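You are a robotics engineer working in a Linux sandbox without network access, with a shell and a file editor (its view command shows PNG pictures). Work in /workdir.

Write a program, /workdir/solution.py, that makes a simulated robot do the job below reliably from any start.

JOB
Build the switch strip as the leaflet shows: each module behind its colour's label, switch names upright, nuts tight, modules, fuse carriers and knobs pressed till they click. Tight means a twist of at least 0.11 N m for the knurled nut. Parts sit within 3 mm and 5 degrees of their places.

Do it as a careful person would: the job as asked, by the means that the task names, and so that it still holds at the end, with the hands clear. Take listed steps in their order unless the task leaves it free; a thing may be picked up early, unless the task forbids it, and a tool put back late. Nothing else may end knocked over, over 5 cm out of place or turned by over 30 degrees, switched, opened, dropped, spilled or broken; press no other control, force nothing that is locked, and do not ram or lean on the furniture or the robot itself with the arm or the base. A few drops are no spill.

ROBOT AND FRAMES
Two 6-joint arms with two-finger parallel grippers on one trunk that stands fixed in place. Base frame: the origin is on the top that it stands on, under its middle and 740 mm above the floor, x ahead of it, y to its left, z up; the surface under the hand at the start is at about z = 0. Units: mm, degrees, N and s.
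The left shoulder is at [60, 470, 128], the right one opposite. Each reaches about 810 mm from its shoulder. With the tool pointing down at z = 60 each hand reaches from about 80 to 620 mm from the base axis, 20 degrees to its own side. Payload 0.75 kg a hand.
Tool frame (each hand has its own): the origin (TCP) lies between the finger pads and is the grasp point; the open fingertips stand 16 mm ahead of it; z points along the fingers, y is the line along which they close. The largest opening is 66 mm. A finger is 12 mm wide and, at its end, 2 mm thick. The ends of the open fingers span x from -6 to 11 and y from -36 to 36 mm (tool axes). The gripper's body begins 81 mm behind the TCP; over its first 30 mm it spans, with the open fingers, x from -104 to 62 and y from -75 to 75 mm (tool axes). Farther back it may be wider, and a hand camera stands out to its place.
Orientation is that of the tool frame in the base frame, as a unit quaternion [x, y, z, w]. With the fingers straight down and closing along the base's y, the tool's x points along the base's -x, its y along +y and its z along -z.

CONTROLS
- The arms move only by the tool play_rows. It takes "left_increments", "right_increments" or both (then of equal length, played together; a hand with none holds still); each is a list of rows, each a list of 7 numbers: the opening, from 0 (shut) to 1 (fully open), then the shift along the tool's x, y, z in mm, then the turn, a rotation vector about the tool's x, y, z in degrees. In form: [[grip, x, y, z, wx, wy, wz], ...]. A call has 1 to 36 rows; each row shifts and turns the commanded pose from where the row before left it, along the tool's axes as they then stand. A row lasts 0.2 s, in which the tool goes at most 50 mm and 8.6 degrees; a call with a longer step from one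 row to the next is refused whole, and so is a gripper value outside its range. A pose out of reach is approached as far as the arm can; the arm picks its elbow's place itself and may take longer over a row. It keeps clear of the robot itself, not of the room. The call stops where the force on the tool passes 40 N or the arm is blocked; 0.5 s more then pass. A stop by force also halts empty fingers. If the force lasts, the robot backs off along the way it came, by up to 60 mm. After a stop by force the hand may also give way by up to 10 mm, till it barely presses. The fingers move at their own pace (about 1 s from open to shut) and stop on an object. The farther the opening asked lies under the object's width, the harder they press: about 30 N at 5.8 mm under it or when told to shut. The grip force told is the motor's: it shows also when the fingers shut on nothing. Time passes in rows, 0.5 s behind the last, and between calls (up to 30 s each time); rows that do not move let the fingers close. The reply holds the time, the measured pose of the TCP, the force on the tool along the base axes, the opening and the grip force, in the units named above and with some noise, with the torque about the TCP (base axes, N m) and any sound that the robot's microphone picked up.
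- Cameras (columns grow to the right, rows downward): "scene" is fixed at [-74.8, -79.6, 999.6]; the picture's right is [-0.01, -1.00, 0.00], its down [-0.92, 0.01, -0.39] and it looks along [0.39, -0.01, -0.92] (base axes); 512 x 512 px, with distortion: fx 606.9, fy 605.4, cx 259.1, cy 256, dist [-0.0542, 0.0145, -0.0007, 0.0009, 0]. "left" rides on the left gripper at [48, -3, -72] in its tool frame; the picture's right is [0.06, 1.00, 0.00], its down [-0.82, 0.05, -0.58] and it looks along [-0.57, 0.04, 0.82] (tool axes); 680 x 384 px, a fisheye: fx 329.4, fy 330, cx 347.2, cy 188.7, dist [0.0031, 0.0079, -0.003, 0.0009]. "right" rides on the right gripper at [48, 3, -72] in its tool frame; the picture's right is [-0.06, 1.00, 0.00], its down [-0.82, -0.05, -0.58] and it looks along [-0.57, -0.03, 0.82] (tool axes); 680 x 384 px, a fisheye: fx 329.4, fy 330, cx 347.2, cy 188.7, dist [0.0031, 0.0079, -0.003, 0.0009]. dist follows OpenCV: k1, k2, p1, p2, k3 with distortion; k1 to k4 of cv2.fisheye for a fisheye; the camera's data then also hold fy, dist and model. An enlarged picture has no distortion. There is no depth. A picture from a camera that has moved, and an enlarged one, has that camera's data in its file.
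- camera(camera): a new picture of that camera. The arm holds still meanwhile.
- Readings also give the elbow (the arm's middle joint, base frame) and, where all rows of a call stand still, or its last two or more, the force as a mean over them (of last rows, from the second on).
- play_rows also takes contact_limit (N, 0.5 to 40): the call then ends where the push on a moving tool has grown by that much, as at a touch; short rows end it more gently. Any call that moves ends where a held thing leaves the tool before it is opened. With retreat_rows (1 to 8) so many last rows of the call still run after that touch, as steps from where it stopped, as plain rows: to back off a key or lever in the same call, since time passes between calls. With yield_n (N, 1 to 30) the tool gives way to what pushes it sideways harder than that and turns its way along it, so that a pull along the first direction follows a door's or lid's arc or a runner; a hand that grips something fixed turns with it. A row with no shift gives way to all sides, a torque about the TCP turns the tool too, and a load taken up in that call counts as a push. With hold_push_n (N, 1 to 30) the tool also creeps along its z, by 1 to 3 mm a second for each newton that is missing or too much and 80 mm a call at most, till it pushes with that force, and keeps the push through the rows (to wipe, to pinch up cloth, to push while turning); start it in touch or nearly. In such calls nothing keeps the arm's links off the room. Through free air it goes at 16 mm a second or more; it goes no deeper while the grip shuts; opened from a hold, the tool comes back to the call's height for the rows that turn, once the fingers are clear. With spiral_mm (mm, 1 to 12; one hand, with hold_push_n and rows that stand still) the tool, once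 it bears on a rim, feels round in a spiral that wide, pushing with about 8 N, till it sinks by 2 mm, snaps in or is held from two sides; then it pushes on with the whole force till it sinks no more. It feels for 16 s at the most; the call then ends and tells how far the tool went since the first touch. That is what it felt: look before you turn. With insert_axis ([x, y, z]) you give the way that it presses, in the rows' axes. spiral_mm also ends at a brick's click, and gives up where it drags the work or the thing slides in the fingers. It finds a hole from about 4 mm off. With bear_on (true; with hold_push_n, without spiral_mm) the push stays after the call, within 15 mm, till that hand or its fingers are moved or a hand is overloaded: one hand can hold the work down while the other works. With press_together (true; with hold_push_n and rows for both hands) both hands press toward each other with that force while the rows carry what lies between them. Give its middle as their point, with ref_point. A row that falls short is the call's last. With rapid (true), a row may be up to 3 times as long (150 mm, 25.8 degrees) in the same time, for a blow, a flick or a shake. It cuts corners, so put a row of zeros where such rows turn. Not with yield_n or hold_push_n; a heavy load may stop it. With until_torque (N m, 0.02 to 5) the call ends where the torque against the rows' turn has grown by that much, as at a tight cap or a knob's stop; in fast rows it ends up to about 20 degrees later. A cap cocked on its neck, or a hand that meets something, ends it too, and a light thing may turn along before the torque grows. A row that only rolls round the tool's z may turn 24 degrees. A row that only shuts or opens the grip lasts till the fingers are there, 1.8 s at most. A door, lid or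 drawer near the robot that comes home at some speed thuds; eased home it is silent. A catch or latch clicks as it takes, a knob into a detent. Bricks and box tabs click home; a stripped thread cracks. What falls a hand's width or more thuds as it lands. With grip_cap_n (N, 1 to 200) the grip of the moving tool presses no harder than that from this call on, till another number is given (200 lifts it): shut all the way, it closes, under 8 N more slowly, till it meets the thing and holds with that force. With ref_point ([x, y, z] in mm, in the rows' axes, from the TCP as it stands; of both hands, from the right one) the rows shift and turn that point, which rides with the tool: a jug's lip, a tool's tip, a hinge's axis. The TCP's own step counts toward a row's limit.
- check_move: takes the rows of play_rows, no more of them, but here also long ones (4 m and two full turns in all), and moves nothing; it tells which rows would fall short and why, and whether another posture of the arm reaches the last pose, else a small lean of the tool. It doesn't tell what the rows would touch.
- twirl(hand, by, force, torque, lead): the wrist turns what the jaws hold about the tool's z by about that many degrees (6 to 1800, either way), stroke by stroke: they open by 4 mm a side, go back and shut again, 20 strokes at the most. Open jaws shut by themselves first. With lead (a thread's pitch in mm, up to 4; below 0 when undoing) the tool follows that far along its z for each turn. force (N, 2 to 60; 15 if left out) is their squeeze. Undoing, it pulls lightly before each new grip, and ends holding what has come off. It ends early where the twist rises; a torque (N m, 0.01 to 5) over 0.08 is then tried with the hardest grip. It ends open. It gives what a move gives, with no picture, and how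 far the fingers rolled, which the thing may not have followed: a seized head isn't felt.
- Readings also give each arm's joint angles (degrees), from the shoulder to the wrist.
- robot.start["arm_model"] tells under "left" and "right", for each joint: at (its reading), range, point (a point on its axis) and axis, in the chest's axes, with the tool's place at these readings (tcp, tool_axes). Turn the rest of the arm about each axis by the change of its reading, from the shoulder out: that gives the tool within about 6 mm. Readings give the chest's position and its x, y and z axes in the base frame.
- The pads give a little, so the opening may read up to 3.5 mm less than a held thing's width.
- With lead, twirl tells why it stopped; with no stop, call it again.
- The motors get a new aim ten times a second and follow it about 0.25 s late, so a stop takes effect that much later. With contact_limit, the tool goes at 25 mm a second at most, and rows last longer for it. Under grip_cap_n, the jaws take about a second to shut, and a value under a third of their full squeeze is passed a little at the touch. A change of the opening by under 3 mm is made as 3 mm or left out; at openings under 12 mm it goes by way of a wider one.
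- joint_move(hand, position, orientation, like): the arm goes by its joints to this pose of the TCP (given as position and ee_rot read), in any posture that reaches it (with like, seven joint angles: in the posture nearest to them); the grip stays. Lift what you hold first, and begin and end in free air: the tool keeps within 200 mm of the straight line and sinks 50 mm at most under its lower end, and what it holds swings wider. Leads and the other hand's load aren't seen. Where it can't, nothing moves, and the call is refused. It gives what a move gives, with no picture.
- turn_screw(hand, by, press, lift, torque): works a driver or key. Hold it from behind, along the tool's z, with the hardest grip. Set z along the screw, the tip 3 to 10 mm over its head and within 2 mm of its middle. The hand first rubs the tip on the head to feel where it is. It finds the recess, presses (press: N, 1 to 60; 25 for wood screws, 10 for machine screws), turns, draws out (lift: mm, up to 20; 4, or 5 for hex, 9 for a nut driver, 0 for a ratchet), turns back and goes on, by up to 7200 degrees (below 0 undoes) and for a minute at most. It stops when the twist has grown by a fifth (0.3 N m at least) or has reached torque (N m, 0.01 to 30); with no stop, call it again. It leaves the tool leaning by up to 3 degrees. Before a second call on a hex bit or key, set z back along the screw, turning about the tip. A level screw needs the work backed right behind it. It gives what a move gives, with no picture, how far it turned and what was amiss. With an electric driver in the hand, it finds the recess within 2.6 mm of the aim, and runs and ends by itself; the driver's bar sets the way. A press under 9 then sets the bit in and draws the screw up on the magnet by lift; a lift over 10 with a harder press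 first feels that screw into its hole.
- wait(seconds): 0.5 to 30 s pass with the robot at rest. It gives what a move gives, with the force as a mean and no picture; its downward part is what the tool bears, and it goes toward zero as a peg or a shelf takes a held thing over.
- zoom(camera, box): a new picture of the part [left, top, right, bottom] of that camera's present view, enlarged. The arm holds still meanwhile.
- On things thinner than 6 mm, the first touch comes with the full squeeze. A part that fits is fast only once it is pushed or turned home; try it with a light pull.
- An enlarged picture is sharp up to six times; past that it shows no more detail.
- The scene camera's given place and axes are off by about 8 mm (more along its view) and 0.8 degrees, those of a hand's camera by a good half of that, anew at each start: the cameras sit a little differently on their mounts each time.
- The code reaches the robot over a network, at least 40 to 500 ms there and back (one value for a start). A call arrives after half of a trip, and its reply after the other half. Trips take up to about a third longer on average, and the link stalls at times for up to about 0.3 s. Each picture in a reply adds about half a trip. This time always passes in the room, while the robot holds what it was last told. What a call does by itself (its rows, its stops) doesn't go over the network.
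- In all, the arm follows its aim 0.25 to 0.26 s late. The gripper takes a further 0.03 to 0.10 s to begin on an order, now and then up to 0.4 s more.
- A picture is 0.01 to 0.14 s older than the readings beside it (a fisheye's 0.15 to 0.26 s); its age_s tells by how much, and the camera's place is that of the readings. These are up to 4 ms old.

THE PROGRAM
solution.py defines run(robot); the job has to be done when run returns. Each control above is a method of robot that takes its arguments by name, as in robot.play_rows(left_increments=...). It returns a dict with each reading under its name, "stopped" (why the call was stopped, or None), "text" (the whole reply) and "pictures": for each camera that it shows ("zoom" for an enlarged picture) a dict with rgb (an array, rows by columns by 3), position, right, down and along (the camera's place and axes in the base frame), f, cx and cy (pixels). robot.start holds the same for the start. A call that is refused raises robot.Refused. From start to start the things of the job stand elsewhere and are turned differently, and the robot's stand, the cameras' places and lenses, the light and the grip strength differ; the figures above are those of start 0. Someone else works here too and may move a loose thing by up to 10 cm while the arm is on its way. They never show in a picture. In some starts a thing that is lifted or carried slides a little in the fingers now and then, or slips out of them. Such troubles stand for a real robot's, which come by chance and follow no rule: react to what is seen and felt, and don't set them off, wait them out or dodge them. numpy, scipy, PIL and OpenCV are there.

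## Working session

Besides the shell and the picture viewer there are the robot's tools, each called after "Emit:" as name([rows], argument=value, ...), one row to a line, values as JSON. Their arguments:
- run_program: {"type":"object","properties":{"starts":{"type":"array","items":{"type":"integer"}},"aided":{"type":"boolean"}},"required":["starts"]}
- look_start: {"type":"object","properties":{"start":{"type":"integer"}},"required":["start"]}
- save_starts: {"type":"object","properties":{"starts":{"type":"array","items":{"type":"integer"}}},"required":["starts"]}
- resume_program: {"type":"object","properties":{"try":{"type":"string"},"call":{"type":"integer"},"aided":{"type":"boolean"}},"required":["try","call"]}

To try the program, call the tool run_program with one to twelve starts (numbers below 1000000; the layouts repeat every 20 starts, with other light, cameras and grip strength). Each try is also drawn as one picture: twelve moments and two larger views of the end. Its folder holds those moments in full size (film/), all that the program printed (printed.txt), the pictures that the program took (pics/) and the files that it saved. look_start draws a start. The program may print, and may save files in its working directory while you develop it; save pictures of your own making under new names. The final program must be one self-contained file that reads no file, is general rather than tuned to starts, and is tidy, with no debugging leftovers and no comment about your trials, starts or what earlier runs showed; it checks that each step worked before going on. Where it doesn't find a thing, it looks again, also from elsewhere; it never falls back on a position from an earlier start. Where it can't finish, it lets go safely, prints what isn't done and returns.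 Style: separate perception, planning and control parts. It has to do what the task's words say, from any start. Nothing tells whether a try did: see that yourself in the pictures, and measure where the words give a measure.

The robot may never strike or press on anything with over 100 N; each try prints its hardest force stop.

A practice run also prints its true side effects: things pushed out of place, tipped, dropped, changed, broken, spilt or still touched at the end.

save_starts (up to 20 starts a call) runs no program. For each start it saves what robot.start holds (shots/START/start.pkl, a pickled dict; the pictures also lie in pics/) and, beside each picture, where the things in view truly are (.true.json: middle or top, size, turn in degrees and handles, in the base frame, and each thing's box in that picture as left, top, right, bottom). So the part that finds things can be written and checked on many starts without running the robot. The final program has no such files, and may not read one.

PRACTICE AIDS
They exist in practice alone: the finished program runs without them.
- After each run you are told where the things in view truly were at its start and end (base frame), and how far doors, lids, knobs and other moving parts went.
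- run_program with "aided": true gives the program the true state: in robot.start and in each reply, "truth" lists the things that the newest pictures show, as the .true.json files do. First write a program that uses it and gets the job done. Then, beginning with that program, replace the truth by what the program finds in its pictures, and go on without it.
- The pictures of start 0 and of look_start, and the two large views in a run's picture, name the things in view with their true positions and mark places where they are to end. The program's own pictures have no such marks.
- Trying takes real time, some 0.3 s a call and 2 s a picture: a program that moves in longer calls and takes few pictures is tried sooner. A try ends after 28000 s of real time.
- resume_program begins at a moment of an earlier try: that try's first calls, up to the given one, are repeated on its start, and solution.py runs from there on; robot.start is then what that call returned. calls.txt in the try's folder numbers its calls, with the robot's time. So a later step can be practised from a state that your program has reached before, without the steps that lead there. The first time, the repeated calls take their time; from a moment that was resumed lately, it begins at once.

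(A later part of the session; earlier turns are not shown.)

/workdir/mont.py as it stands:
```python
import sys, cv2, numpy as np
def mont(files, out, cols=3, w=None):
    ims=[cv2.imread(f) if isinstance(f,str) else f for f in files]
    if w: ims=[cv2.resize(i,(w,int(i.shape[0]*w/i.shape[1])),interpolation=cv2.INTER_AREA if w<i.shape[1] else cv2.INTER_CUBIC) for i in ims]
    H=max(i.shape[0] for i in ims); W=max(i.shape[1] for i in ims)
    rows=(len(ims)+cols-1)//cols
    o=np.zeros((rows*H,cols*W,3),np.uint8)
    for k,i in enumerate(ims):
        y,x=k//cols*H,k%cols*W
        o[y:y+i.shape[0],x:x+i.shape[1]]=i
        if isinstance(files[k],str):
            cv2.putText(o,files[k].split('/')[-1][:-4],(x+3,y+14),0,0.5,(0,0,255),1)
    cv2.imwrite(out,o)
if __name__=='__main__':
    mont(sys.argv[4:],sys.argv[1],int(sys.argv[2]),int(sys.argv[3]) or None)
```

View /workdir/tmp/a.png

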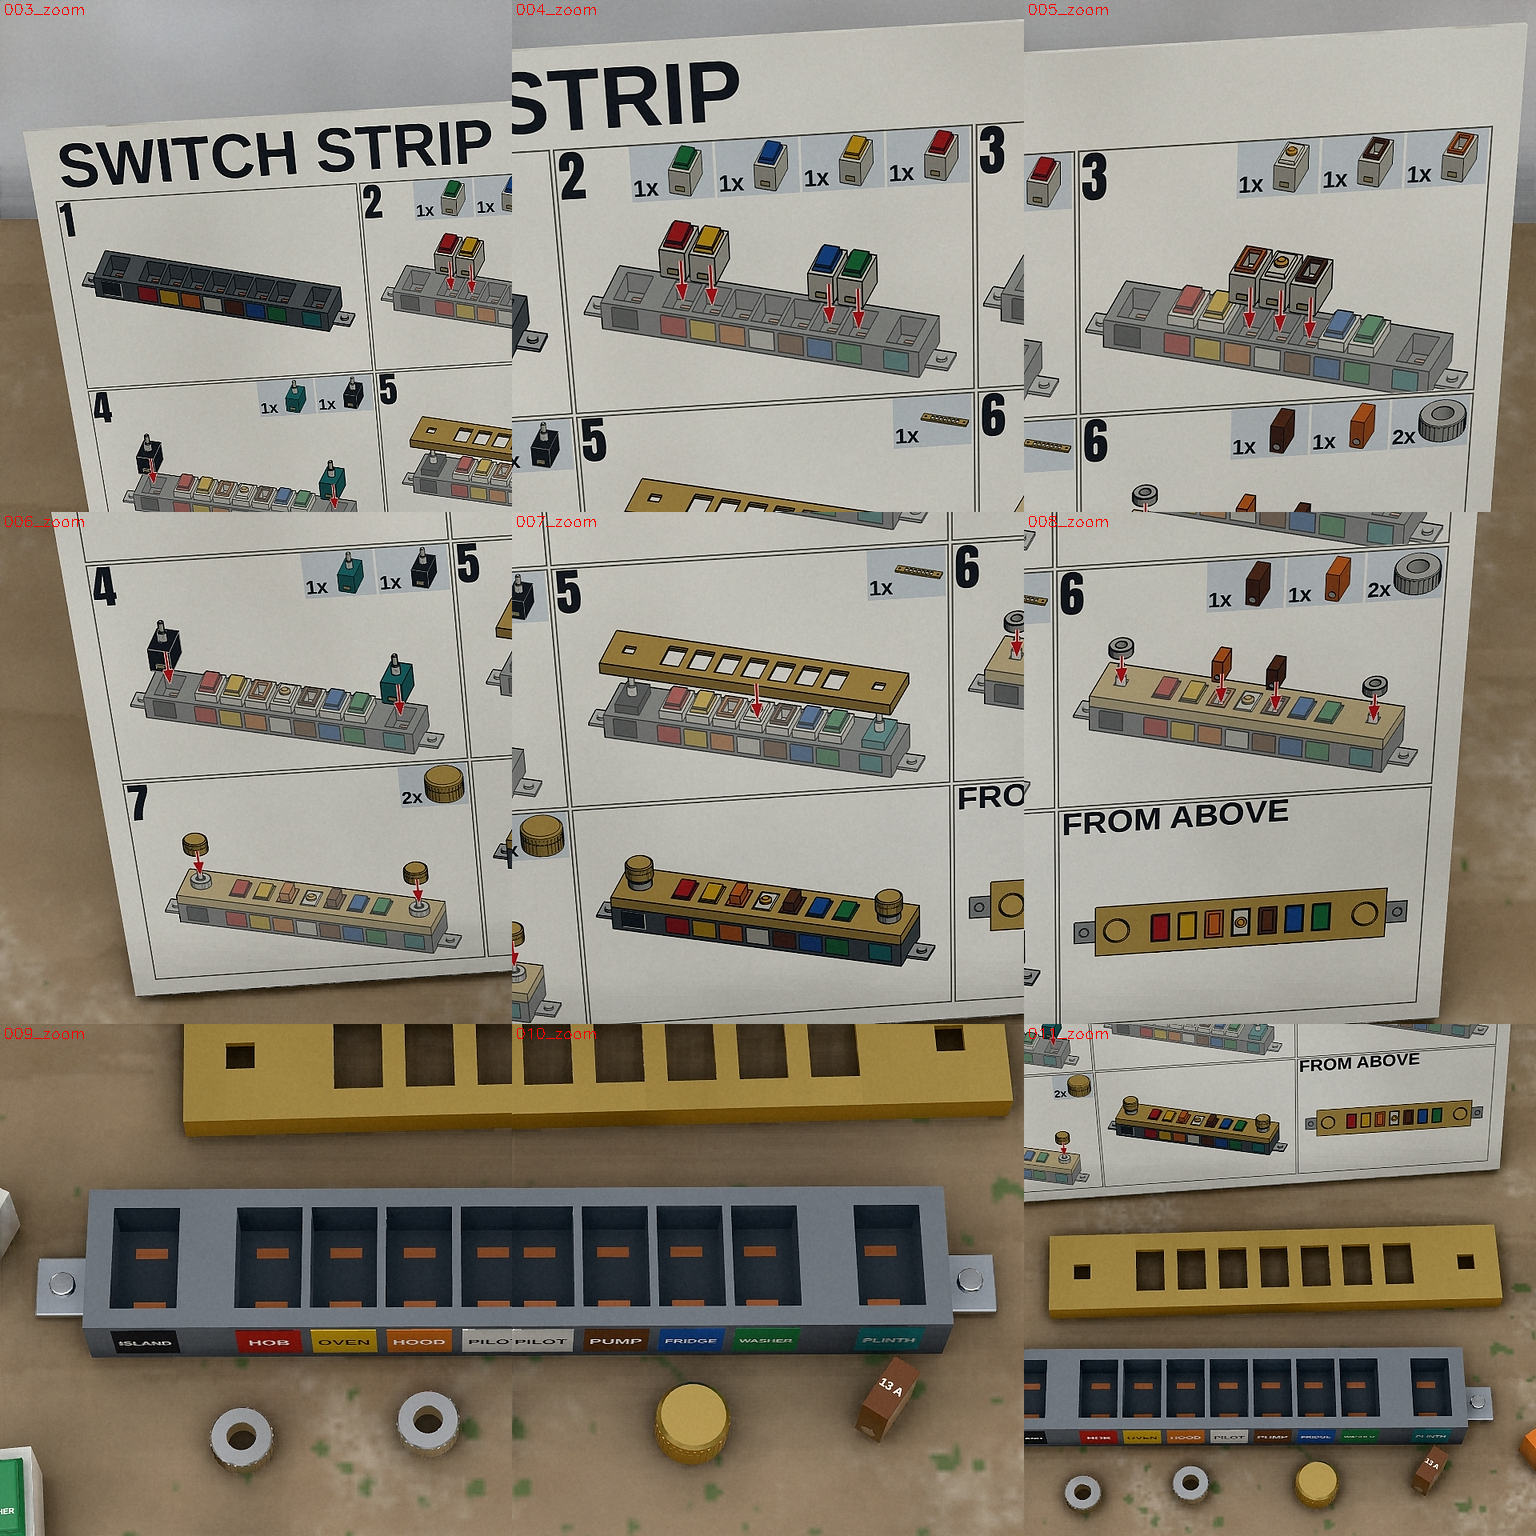

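```bash
cd /workdir; cat > solution.py <<'E'
import numpy as np, cv2, pickle
def proj(p,X):
    d=np.array(X)-p['position']; x=d@p['right']/(d@p['along']); y=d@p['down']/(d@p['along'])
    k=p['dist']; r2=x*x+y*y; s=1+k[0]*r2+k[1]*r2*r2
    return p['f']*x*s+p['cx'], p['fy']*y*s+p['cy']
def run(robot):
    s=robot.start
    ly=s['left_position'][1]; ry=s['right_position'][1]
    r=robot.play_rows(left_increments=[[1,0,(520-ly)/12,-5,0,0,0]]*12,right_increments=[[1,0,(-520-ry)/12,-12,0,0,0]]*12)
    r=robot.camera(camera='scene'); p=r['pictures']['scene']
    for t in r['truth']:
        if 'fascia' in t['name']: continue
        u,v=proj(p,t['centre'])
        h=30
        if not(h<u<512-h and h<v<512-h): continue
        z=robot.zoom(camera='scene',box=[int(u-h),int(v-h),int(u+h),int(v+h)])
        print(t['name'],t['yaw'],t['tilt'],z['text'])
E
```

```text
(no output)
```

Emit:
run_program(starts=[8,6,0], aided=true)

```text
start 8: the program ran to its end; ended at 10 s after 17 calls; force stops 0; side effects: none; picture: runs/004_start8/film.png
truly, at the start (base frame, mm): brass fascia middle [412.0, -386.0, 7.0], turned -88.0 degrees; red switch module middle [232.0, -458.0, 20.0], turned -66.0 degrees; yellow switch module middle [373.0, -16.0, 12.0], turned 108.0 degrees; blue switch module middle [168.0, 110.0, 20.0], turned -120.0 degrees; green switch module middle [308.0, 81.0, 12.0], turned 22.0 degrees; white pilot lamp middle [99.0, -236.0, 12.0], turned -136.0 degrees; orange fuse holder middle [400.0, 148.0, 12.0], turned -17.0 degrees; brown fuse holder middle [83.0, -155.0, 12.0], turned -177.0 degrees; black dimmer module middle [187.0, -364.0, 30.0], turned -74.0 degrees; teal dimmer module middle [272.0, 166.0, 30.0], turned -65.0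 degrees; orange fuse carrier middle [240.0, -351.0, 14.0], turned -93.0 degrees; brown fuse carrier middle [215.0, -229.0, 14.0], turned -65.0 degrees; knurled nut middle [353.0, -91.0, 5.0], turned -78.0 degrees; knurled nut middle [197.0, -88.0, 5.0], turned -66.0 degrees; dimmer knob middle [361.0, -168.0, 9.0], turned 179.0 degrees; dimmer knob middle [210.0, -180.0, 9.0], turned -92.0 degrees
truly, at the end (base frame, mm): brass fascia middle [412.0, -386.0, 7.0], turned -88.0 degrees; red switch module middle [232.0, -458.0, 20.0], turned -66.0 degrees; yellow switch module middle [373.0, -16.0, 12.0], turned 108.0 degrees; blue switch module middle [168.0, 110.0, 20.0], turned -120.0 degrees; green switch module middle [308.0, 81.0, 12.0], turned 22.0 degrees; white pilot lamp middle [99.0, -236.0, 12.0], turned -136.0 degrees; orange fuse holder middle [400.0, 148.0, 12.0], turned -17.0 degrees; brown fuse holder middle [83.0, -155.0, 12.0], turned -177.0 degrees; black dimmer module middle [187.0, -364.0, 30.0], turned -74.0 degrees; teal dimmer module middle [272.0, 166.0, 30.0], turned -65.0 degrees; orange fuse carrier middle [240.0, -351.0, 14.0], turned -93.0 degrees; brown fuse carrier middle [215.0, -229.0, 14.0], turned -65.0 degrees; knurled nut middle [353.0, -91.0, 5.0], turned -78.0 degrees; knurled nut middle [197.0, -88.0, 5.0], turned -66.0 degrees; dimmer knob middle [361.0, -168.0, 9.0], turned 179.0 degrees; dimmer knob middle [210.0, -180.0, 9.0], turned -92.0 degrees
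red switch module -66.0 0 8.44 times; it has an f, cx and cy of its own
yellow switch module 108.0 90 8.48 times; it has an f, cx and cy of its own
blue switch module -120.0 0 8.39 times; it has an f, cx and cy of its own
green switch module 22.0 90 8.44 times; it has an f, cx and cy of its own
white pilot lamp -136.0 90 8.41 times; it has an f, cx and cy of its own
orange fuse holder -17.0 90 8.38 times; it has an f, cx and cy of its own
brown fuse holder -177.0 90 8.41 times; it has an f, cx and cy of its own
black dimmer module -74.0 0 8.45 times; it has an f, cx and cy of its own
teal dimmer module -65.0 0 8.37 times; it has an f, cx and cy of its own
orange fuse carrier -93.0 0 8.47 times; it has an f, cx and cy of its own
brown fuse carrier -65.0 0 8.48 times; it has an f, cx and cy of its own
knurled nut -78.0 0 8.51 times; it has an f, cx and cy of its own
knurled nut -66.0 0 8.46 times; it has an f, cx and cy of its own
dimmer knob 179.0 0 8.52 times; it has an f, cx and cy of its own
dimmer knob -92.0 0 8.48 times; it has an f, cx and cy of its own

start 6: the program ran to its end; ended at 9 s after 17 calls; force stops 0; side effects: none; picture: runs/004_start6/film.png
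truly, at the start (base frame, mm): brass fascia middle [419.0, -285.0, 7.0], turned 96.0 degrees; red switch module middle [249.0, -363.0, 20.0], turned -118.0 degrees; yellow switch module middle [276.0, 205.0, 20.0], turned -100.0 degrees; blue switch module middle [333.0, 294.0, 20.0], turned -99.0 degrees; green switch module middle [184.0, 144.0, 12.0], turned 162.0 degrees; white pilot lamp middle [116.0, -85.0, 12.0], turned 58.0 degrees; orange fuse holder middle [74.0, 105.0, 12.0], turned 135.0 degrees; brown fuse holder middle [318.0, -300.0, 12.0], turned -89.0 degrees; black dimmer module middle [146.0, -278.0, 30.0], turned -57.0 degrees; teal dimmer module middle [390.0, 135.0, 30.0], turned -124.0 degrees; orange fuse carrier middle [226.0, -260.0, 14.0], turned -91.0 degrees; brown fuse carrier middle [179.0, -101.0, 14.0], turned -124.0 degrees; knurled nut middle [237.0, 18.0, 5.0], turned -92.0 degrees; knurled nut middle [185.0, -34.0, 5.0], turned -57.0 degrees; dimmer knob middle [223.0, -110.0, 9.0], turned -92.0 degrees; dimmer knob middle [177.0, 50.0, 9.0], turned -87.0 degrees
truly, at the end (base frame, mm): brass fascia middle [419.0, -285.0, 7.0], turned 96.0 degrees; red switch module middle [249.0, -363.0, 20.0], turned -118.0 degrees; yellow switch module middle [276.0, 205.0, 20.0], turned -100.0 degrees; blue switch module middle [333.0, 294.0, 20.0], turned -99.0 degrees; green switch module middle [184.0, 144.0, 12.0], turned 162.0 degrees; white pilot lamp middle [116.0, -85.0, 12.0], turned 58.0 degrees; orange fuse holder middle [74.0, 105.0, 12.0], turned 135.0 degrees; brown fuse holder middle [318.0, -300.0, 12.0], turned -89.0 degrees; black dimmer module middle [146.0, -278.0, 30.0], turned -57.0 degrees; teal dimmer module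 middle [390.0, 135.0, 30.0], turned -124.0 degrees; orange fuse carrier middle [226.0, -260.0, 14.0], turned -91.0 degrees; brown fuse carrier middle [179.0, -101.0, 14.0], turned -124.0 degrees; knurled nut middle [237.0, 18.0, 5.0], turned -92.0 degrees; knurled nut middle [185.0, -34.0, 5.0], turned -57.0 degrees; dimmer knob middle [223.0, -110.0, 9.0], turned -92.0 degrees; dimmer knob middle [177.0, 50.0, 9.0], turned -87.0 degrees
red switch module -118.0 0 8.46 times; it has an f, cx and cy of its own
yellow switch module -100.0 0 8.39 times; it has an f, cx and cy of its own
blue switch module -99.0 0 8.31 times; it has an f, cx and cy of its own
green switch module 162.0 90 8.43 times; it has an f, cx and cy of its own
white pilot lamp 58.0 90 8.47 times; it has an f, cx and cy of its own
orange fuse holder 135.0 90 8.39 times; it has an f, cx and cy of its own
brown fuse holder -89.0 90 8.48 times; it has an f, cx and cy of its own
black dimmer module -57.0 0 8.46 times; it has an f, cx and cy of its own
teal dimmer module -124.0 0 8.44 times; it has an f, cx and cy of its own
orange fuse carrier -91.0 0 8.50 times; it has an f, cx and cy of its own
brown fuse carrier -124.0 0 8.50 times; it has an f, cx and cy of its own
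knurled nut -92.0 0 8.50 times; it has an f, cx and cy of its own
knurled nut -57.0 0 8.50 times; it has an f, cx and cy of its own
dimmer knob -92.0 0 8.50 times; it has an f, cx and cy of its own
dimmer knob -87.0 0 8.47 times; it has an f, cx and cy of its own

start 0: the program ran to its end; ended at 11 s after 17 calls; force stops 0; side effects: none; picture: runs/004_start0/film.png
truly, at the start (base frame, mm): brass fascia middle [446.0, -132.0, 7.0], turned -89.0 degrees; red switch module middle [432.0, -339.0, 20.0], turned -100.0 degrees; yellow switch module middle [363.0, 101.0, 20.0], turned -115.0 degrees; blue switch module middle [139.0, 102.0, 20.0], turned -93.0 degrees; green switch module middle [254.0, 78.0, 20.0], turned -85.0 degrees; white pilot lamp middle [327.0, -411.0, 12.0], turned 113.0 degrees; orange fuse holder middle [284.0, 201.0, 12.0], turned 50.0 degrees; brown fuse holder middle [206.0, -229.0, 12.0], turned -44.0 degrees; black dimmer module middle [138.0, -285.0, 30.0], turned -119.0 degrees; teal dimmer module middle [415.0, 177.0, 12.0], turned -7.0 degrees; orange fuse carrier middle [311.0, -299.0, 14.0], turned -55.0 degrees; brown fuse carrier middle [298.0, -228.0, 14.0], turned -125.0 degrees; knurled nut middle [287.0, -6.0, 5.0], turned -113.0 degrees; knurled nut middle [293.0, -75.0, 5.0], turned -108.0 degrees; dimmer knob middle [292.0, -156.0, 9.0], turned -111.0 degrees; dimmer knob middle [231.0, 2.0, 9.0], turned -82.0 degrees
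truly, at the end (base frame, mm): brass fascia middle [446.0, -132.0, 7.0], turned -89.0 degrees; red switch module middle [432.0, -339.0, 20.0], turned -100.0 degrees; yellow switch module middle [363.0, 101.0, 20.0], turned -115.0 degrees; blue switch module middle [139.0, 102.0, 20.0], turned -93.0 degrees; green switch module middle [254.0, 78.0, 20.0], turned -85.0 degrees; white pilot lamp middle [327.0, -411.0, 12.0], turned 113.0 degrees; orange fuse holder middle [284.0, 201.0, 12.0], turned 50.0 degrees; brown fuse holder middle [206.0, -229.0, 12.0], turned -44.0 degrees; black dimmer module middle [138.0, -285.0, 30.0], turned -119.0 degrees; teal dimmer module middle [415.0, 177.0, 12.0], turned -7.0 degrees; orange fuse carrier middle [311.0, -299.0, 14.0], turned -55.0 degrees; brown fuse carrier middle [298.0, -228.0, 14.0], turned -125.0 degrees; knurled nut middle [287.0, -6.0, 5.0], turned -113.0 degrees; knurled nut middle [293.0, -75.0, 5.0], turned -108.0 degrees; dimmer knob middle [292.0, -156.0, 9.0], turned -111.0 degrees; dimmer knob middle [231.0, 2.0, 9.0], turned -82.0 degrees
red switch module -100.0 0 8.46 times; it has an f, cx and cy of its own
yellow switch module -115.0 0 8.48 times; it has an f, cx and cy of its own
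blue switch module -93.0 0 8.39 times; it has an f, cx and cy of its own
green switch module -85.0 0 8.47 times; it has an f, cx and cy of its own
white pilot lamp 113.0 90 8.42 times; it has an f, cx and cy of its own
orange fuse holder 50.0 90 8.40 times; it has an f, cx and cy of its own
brown fuse holder -44.0 90 8.46 times; it has an f, cx and cy of its own
black dimmer module -119.0 0 8.40 times; it has an f, cx and cy of its own
teal dimmer module -7.0 90 8.44 times; it has an f, cx and cy of its own
orange fuse carrier -55.0 0 8.47 times; it has an f, cx and cy of its own
brown fuse carrier -125.0 0 8.50 times; it has an f, cx and cy of its own
knurled nut -113.0 0 8.48 times; it has an f, cx and cy of its own
knurled nut -108.0 0 8.51 times; it has an f, cx and cy of its own
dimmer knob -111.0 0 8.51 times; it has an f, cx and cy of its own
dimmer knob -82.0 0 8.47 times; it has an f, cx and cy of its own
```

```bash
cd /workdir; python3 mont.py tmp/a.png 5 340 runs/004_start8/pics/*_zoom.png;  python3 mont.py tmp/b.png 5 340 runs/004_start6/pics/*_zoom.png; python3 mont.py tmp/c.png 5 340 runs/004_start0/pics/*_zoom.png
```

```text
(no output)
```

View /workdir/tmp/a.png

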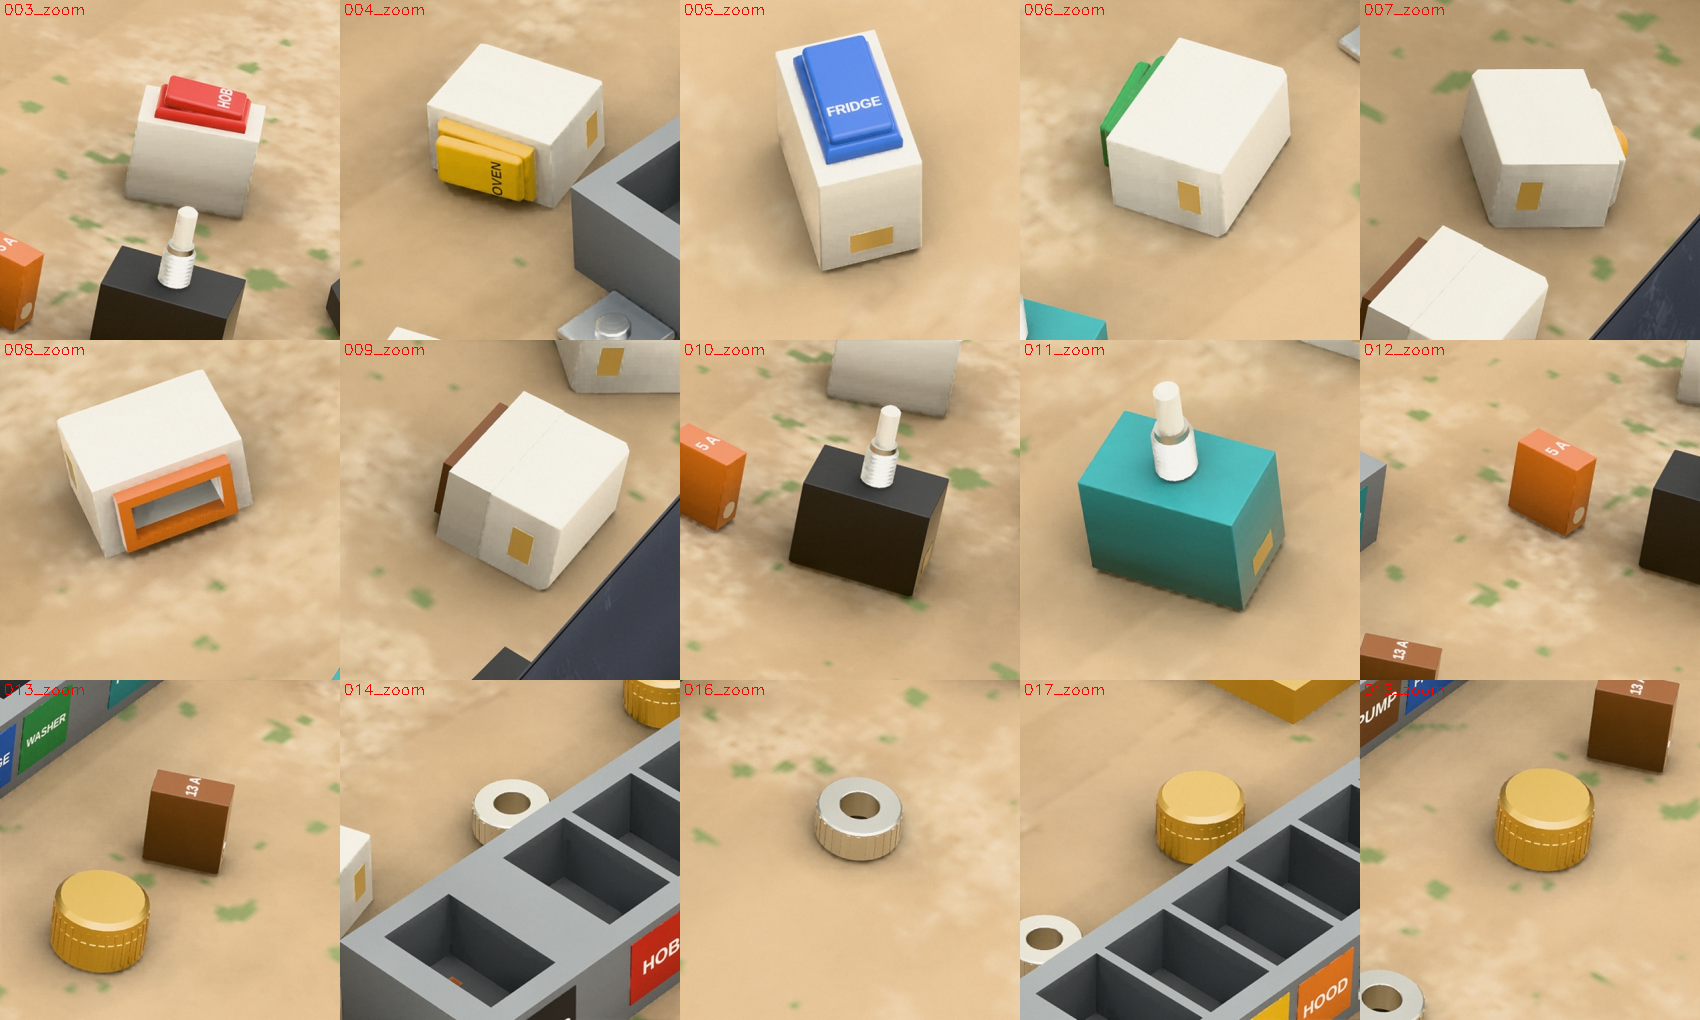

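View /workdir/tmp/b.png

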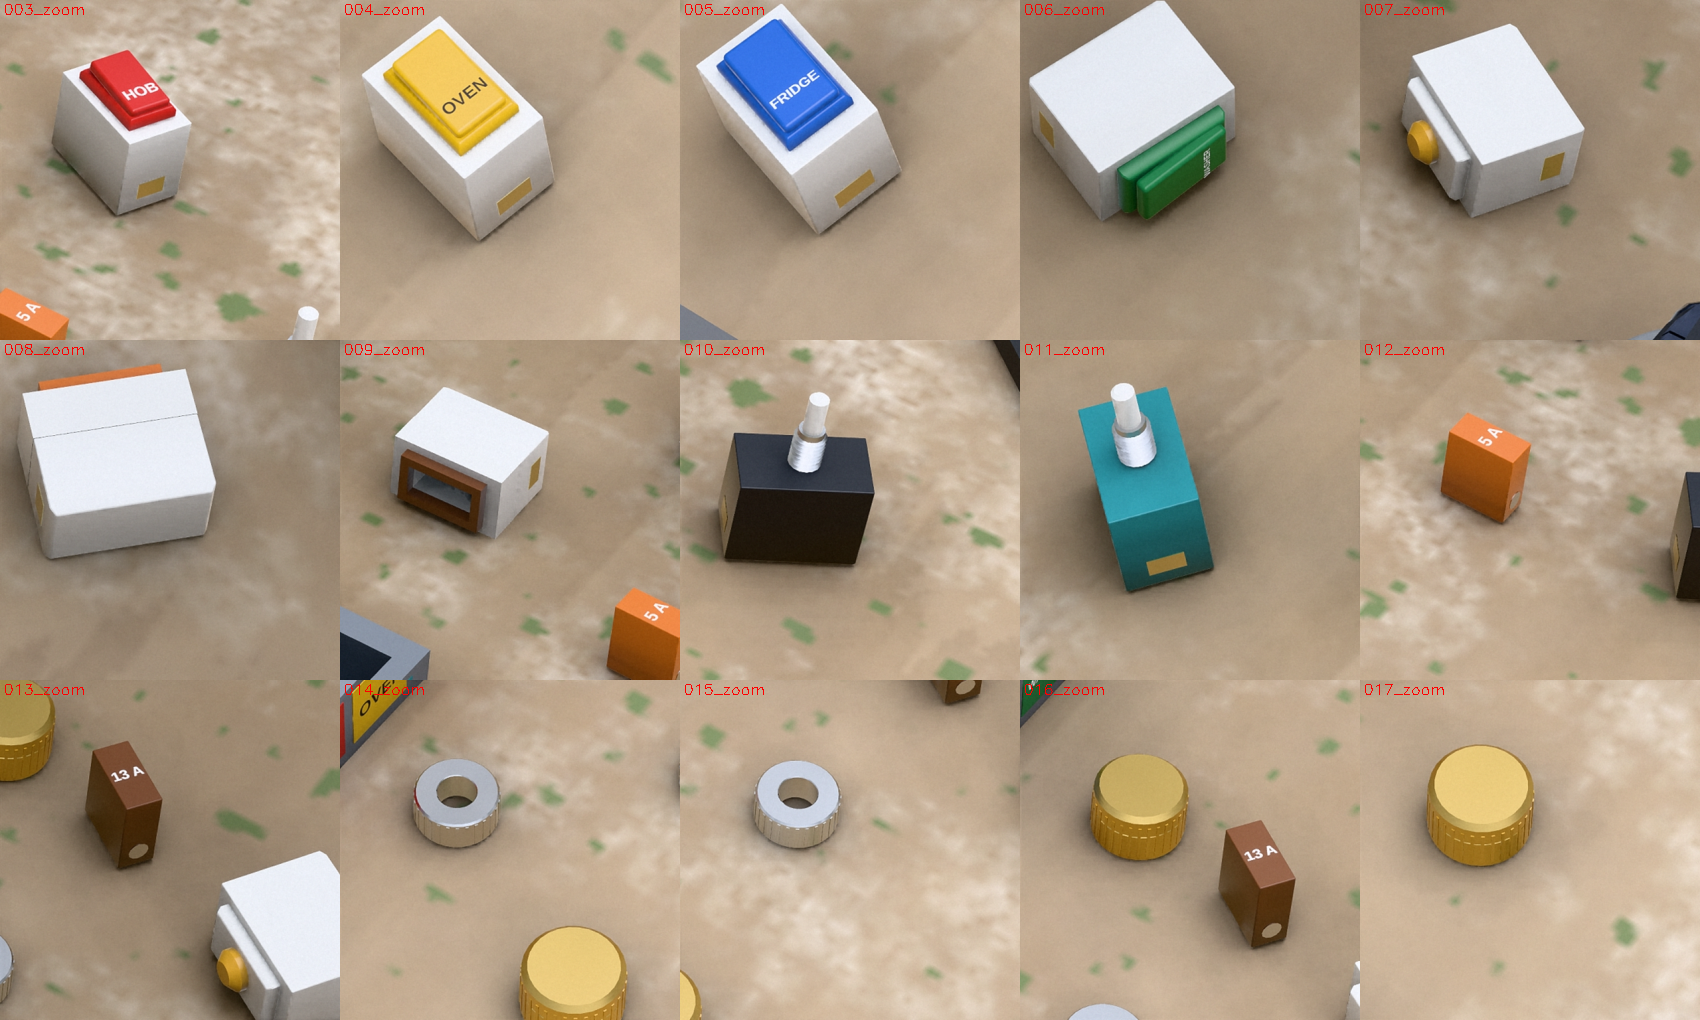

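View /workdir/tmp/c.png

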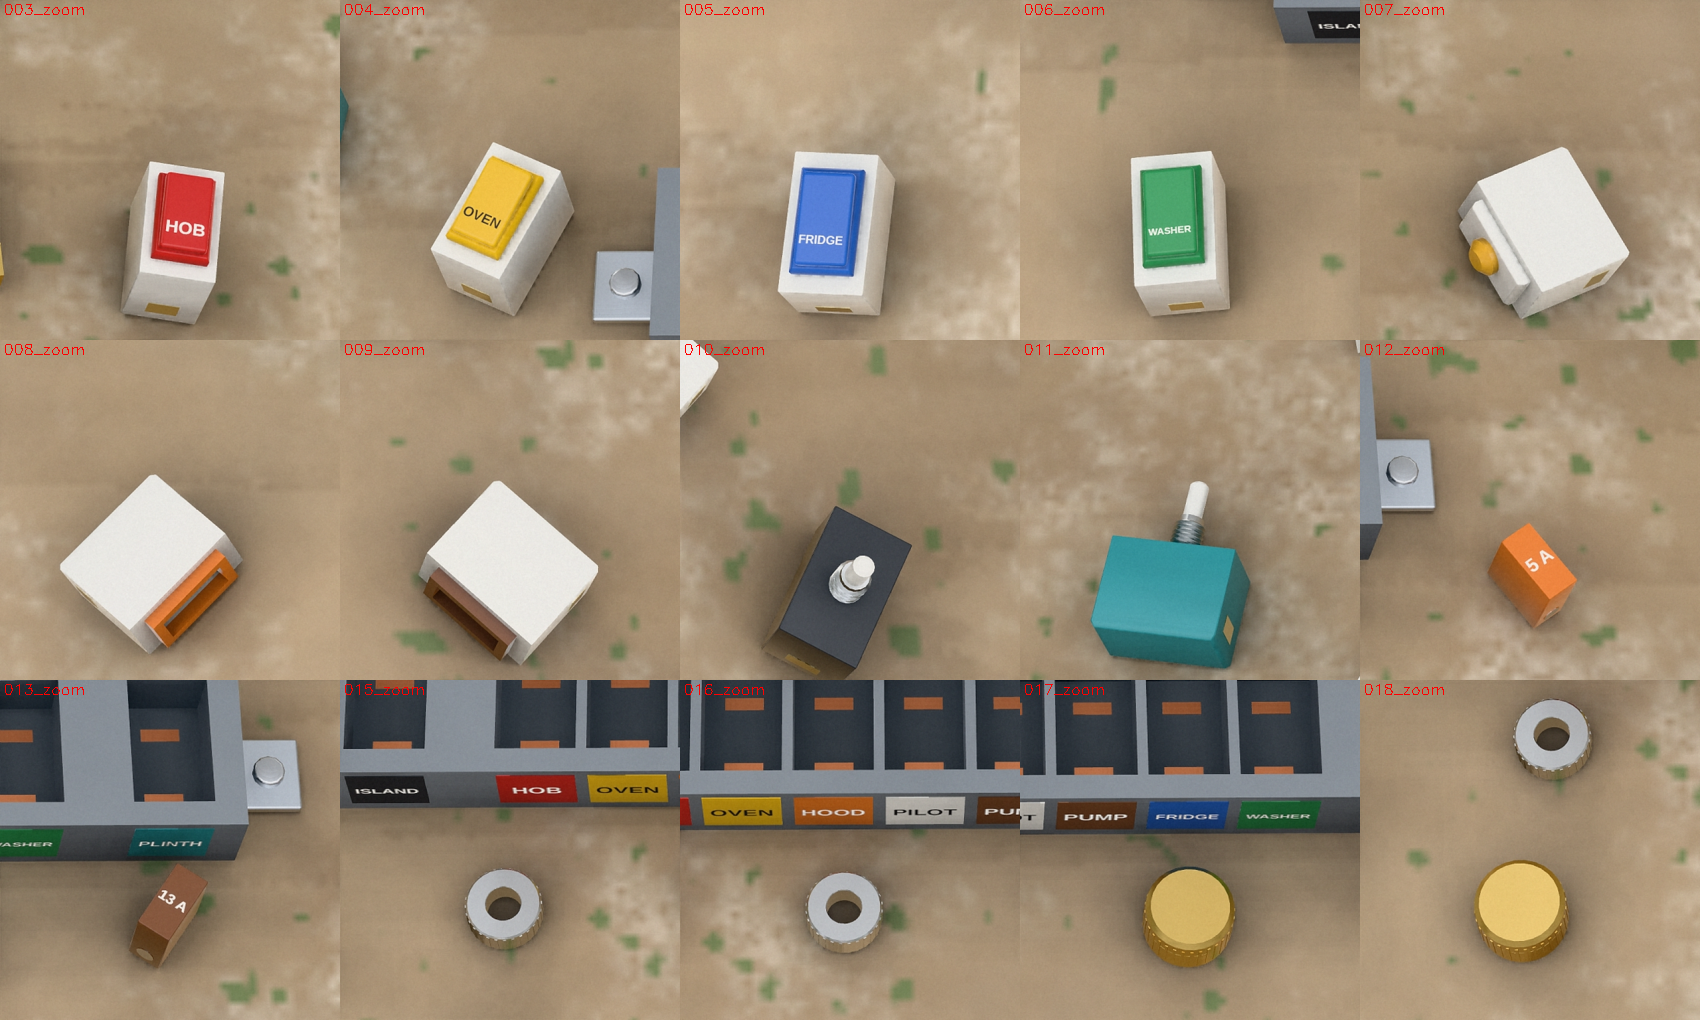

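```bash
cd /workdir; cat > solution.py <<'E'
import numpy as np, cv2, pickle
from scipy.spatial.transform import Rotation as Rot
def proj(p,X):
    d=np.array(X)-p['position']; x=d@p['right']/(d@p['along']); y=d@p['down']/(d@p['along'])
    k=p['dist']; r2=x*x+y*y; s=1+k[0]*r2+k[1]*r2*r2
    return p['f']*x*s+p['cx'], p['fy']*y*s+p['cy']
R0=np.diag([-1.,1,-1])
def run(robot):
    st=dict(robot.start); log=[]
    def show(tag,r,h='right'):
        st.update({k:v for k,v in r.items() if k!='pictures'})
        R=Rot.from_quat(r[h+'_ee_rot']).as_matrix()
        print(tag,r['clock'],r[h+'_position'],np.round(Rot.from_matrix(R@R0).as_rotvec(degrees=True),2),r[h+'_ft_force'],r[h+'_joint angles'],r[h+'_opening'],r['stopped'])
    def go(h,p,R,g=1):
        p0=np.array(st[h+'_position']); Ra=Rot.from_quat(st[h+'_ee_rot']).as_matrix()
        w=Rot.from_matrix(Ra.T@R).as_rotvec(); n=int(max(np.linalg.norm(p-p0)/25,np.degrees(np.linalg.norm(w))/7))+1
        rows=[]
        for i in range(n):
            Ri=Ra@Rot.from_rotvec(w*i/n).as_matrix()
            rows.append([g,*map(float,Ri.T@(p-p0)/n),*map(float,np.degrees(w)/n)])
        r=robot.play_rows(**{h+'_increments':rows}); show('go %s'%p,r,h)
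    show('start',st)
    go('left',np.array([300,450,220.]),R0)
    for i in range(3): show('zero',robot.play_rows(right_increments=[[1,0,0,0,0,0,0]]))
    go('right',np.array([250,-130,150.]),R0)
    for i in range(3): show('zero',robot.play_rows(right_increments=[[1,0,0,0,0,0,0]]))
    for ax in range(3):
        for s in (1,-1):
            for i in range(6):
                row=[1,0,0,0,0,0,0]; row[1+ax]=s*1.0
                show('step %d %d'%(ax,s),robot.play_rows(right_increments=[row]))
    show('wait',robot.wait(seconds=3))
    r=robot.camera(camera='right')
    r=robot.zoom(camera='right',box=[240,20,460,240]); print(r['text'],{k:(v if k!='rgb' else v.shape) for k,v in r['pictures']['zoom'].items()})
    r=robot.zoom(camera='right',box=[200,60,500,160]); print(r['text'],{k:(v if k!='rgb' else v.shape) for k,v in r['pictures']['zoom'].items()})
    r=robot.zoom(camera='right',box=[20,10,660,374]); print(r['text'],{k:(v if k!='rgb' else v.shape) for k,v in r['pictures']['zoom'].items()})
    p=robot.start['pictures']['scene']
    for k,(yaw,g) in enumerate(((47,1),(47,0),(-43,0),(-43,1),(137,1))):
        go('right',np.array([250,-100,100.]),Rot.from_euler('z',yaw,degrees=True).as_matrix()@R0,g)
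        show('zero',robot.play_rows(right_increments=[[g,0,0,0,0,0,0]]))
        u,v=proj(p,[250,-100,190]); h=120
        robot.zoom(camera='scene',box=[int(u-h),int(max(0,v-h)),int(u+h),int(v+h)])
        if k<2: robot.camera(camera='right')
E
```

```text
(no output)
```

Emit:
run_program(starts=[4])

```text
start 4: the program ran to its end; ended at 68 s after 66 calls; force stops 0; side effects: none; picture: runs/005_start4/film.png
truly, at the start (base frame, mm): brass fascia middle [368.0, -152.0, 7.0], turned -90.0 degrees; red switch module middle [328.0, -454.0, 20.0], turned -116.0 degrees; yellow switch module middle [290.0, 80.0, 20.0], turned -52.0 degrees; blue switch module middle [211.0, 111.0, 20.0], turned -99.0 degrees; green switch module middle [188.0, 9.0, 20.0], turned -102.0 degrees; white pilot lamp middle [81.0, -310.0, 12.0], turned 49.0 degrees; orange fuse holder middle [353.0, 265.0, 12.0], turned 87.0 degrees; brown fuse holder middle [221.0, -426.0, 12.0], turned 9.0 degrees; black dimmer module middle [338.0, -373.0, 30.0], turned -115.0 degrees; teal dimmer module middle [389.0, 163.0, 30.0], turned -74.0 degrees; orange fuse carrier middle [215.0, -335.0, 14.0], turned -66.0 degrees; brown fuse carrier middle [113.0, -154.0, 6.0], turned 82.0 degrees; knurled nut middle [230.0, -44.0, 5.0], turned -68.0 degrees; knurled nut middle [201.0, -196.0, 5.0], turned -97.0 degrees; dimmer knob middle [252.0, -192.0, 9.0], turned -138.0 degrees; dimmer knob middle [163.0, -106.0, 9.0], turned 128.0 degrees
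truly, at the end (base frame, mm): brass fascia middle [368.0, -152.0, 7.0], turned -90.0 degrees; red switch module middle [328.0, -454.0, 20.0], turned -116.0 degrees; yellow switch module middle [290.0, 80.0, 20.0], turned -52.0 degrees; blue switch module middle [211.0, 111.0, 20.0], turned -99.0 degrees; green switch module middle [188.0, 9.0, 20.0], turned -102.0 degrees; white pilot lamp middle [81.0, -310.0, 12.0], turned 49.0 degrees; orange fuse holder middle [353.0, 265.0, 12.0], turned 87.0 degrees; brown fuse holder middle [221.0, -426.0, 12.0], turned 9.0 degrees; black dimmer module middle [338.0, -373.0, 30.0], turned -115.0 degrees; teal dimmer module middle [389.0, 163.0, 30.0], turned -74.0 degrees; orange fuse carrier middle [215.0, -335.0, 14.0], turned -66.0 degrees; brown fuse carrier middle [113.0, -154.0, 6.0], turned 82.0 degrees; knurled nut middle [230.0, -44.0, 5.0], turned -68.0 degrees; knurled nut middle [201.0, -196.0, 5.0], turned -97.0 degrees; dimmer knob middle [252.0, -192.0, 9.0], turned -138.0 degrees; dimmer knob middle [163.0, -106.0, 9.0], turned 128.0 degrees
, 61.1] 66.0 None
step 2 -1 44.0 [247.8, -131.5, 144.3] [-0.92  0.23  0.  ] [-0.5, 1.2, -3.0] [61.1, 7.7, 0.0, 96.4, -0.2, 76.8, 61.1] 66.0 None
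wait 47.8 [247.7, -131.8, 144.3] [-1.03  0.34  0.  ] [-1.8, -0.9, -5.2] [61.0, 7.7, 0.0, 96.4, -0.1, 76.9, 61.0] 66.0 None
2.70 times; it has an f, cx and cy of its own {'position': array([ 200.3, -127.4,  216.9]), 'right': array([ 0.059 ,  0.9981, -0.0179]), 'down': array([ 0.8196, -0.0382,  0.5716]), 'along': array([ 0.5698, -0.0484, -0.8204]), 'f': 890.6, 'cx': 330.5, 'cy': 528.1, 'age_s': 0.238, 'rgb': (680, 680, 3)}
1.99 times; it has an f, cx and cy of its own {'position': array([ 200.3, -127.4,  216.9]), 'right': array([ 0.059 ,  0.9981, -0.0179]), 'down': array([ 0.8196, -0.0382,  0.5716]), 'along': array([ 0.5698, -0.0484, -0.8204]), 'f': 656.6, 'cx': 332.5, 'cy': 514.4, 'age_s': 0.254, 'rgb': (680, 680, 3)}
0.54 times; it has an f, cx and cy of its own {'position': array([ 200.3, -127.4,  216.9]), 'right': array([ 0.059 ,  0.9981, -0.0179]), 'down': array([ 0.8196, -0.0382,  0.5716]), 'along': array([ 0.5698, -0.0484, -0.8204]), 'f': 179.1, 'cx': 383.9, 'cy': 295.8, 'age_s': 0.246, 'rgb': (680, 680, 3)}
go [ 250. -100.  100.] 51.3 [253.0, -101.8, 106.9] [ 0.47 -0.47 46.41] [-4.7, -9.3, -1.0] [62.3, 13.9, 0.0, 95.2, 0.1, 70.2, 15.8] 66.0 None
zero 52.2 [252.9, -101.6, 106.9] [ 0.47 -0.47 46.52] [-4.5, -8.2, -0.5] [62.3, 13.9, 0.0, 95.2, 0.2, 70.2, 15.7] 66.0 None
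go [ 250. -100.  100.] 54.4 [250.3, -99.2, 100.3] [-0.12 -0.12 47.28] [-4.1, -8.9, -0.5] [62.9, 14.9, 0.0, 95.1, -0.2, 70.0, 15.7] 0.0 None
zero 55.3 [250.3, -99.2, 100.3] [-0.12 -0.12 47.28] [-3.7, -8.8, -1.3] [62.9, 14.9, 0.0, 95.1, -0.2, 70.0, 15.7] 0.0 None
go [ 250. -100.  100.] 59.5 [250.0, -98.2, 100.3] [  0.23  -0.12 -42.45] [-0.6, -2.5, 0.6] [62.9, 14.9, 0.0, 95.1, 0.0, 69.7, 105.3] 0.0 None
zero 60.4 [250.0, -97.5, 100.4] [  0.47   0.   -42.56] [0.3, 0.1, 1.3] [62.9, 14.9, 0.0, 95.1, 0.1, 69.5, 105.3] 0.0 None
go [ 250. -100.  100.] 62.2 [249.0, -98.6, 99.3] [  0.12   0.12 -43.07] [1.7, 1.7, 0.6] [62.9, 14.9, 0.0, 95.3, 0.2, 69.6, 106.0] 65.3 None
zero 63.2 [249.2, -99.1, 99.3] [  0.12   0.   -43.07] [1.2, 1.1, -0.3] [62.9, 14.9, 0.0, 95.3, 0.1, 69.7, 106.0] 65.3 None
go [ 250. -100.  100.] 66.5 [248.9, -100.3, 99.4] [  -0.41   -0.14 -112.17] [-0.8, -0.3, -0.7] [62.9, 14.9, 0.0, 95.3, 0.1, 70.0, 175.0] 65.3 None
zero 67.4 [248.9, -99.9, 99.4] [  -0.27    0.14 -112.27] [0.7, 0.8, -0.6] [62.9, 14.9, 0.0, 95.3, 0.2, 70.0, 175.0] 65.3 None
```

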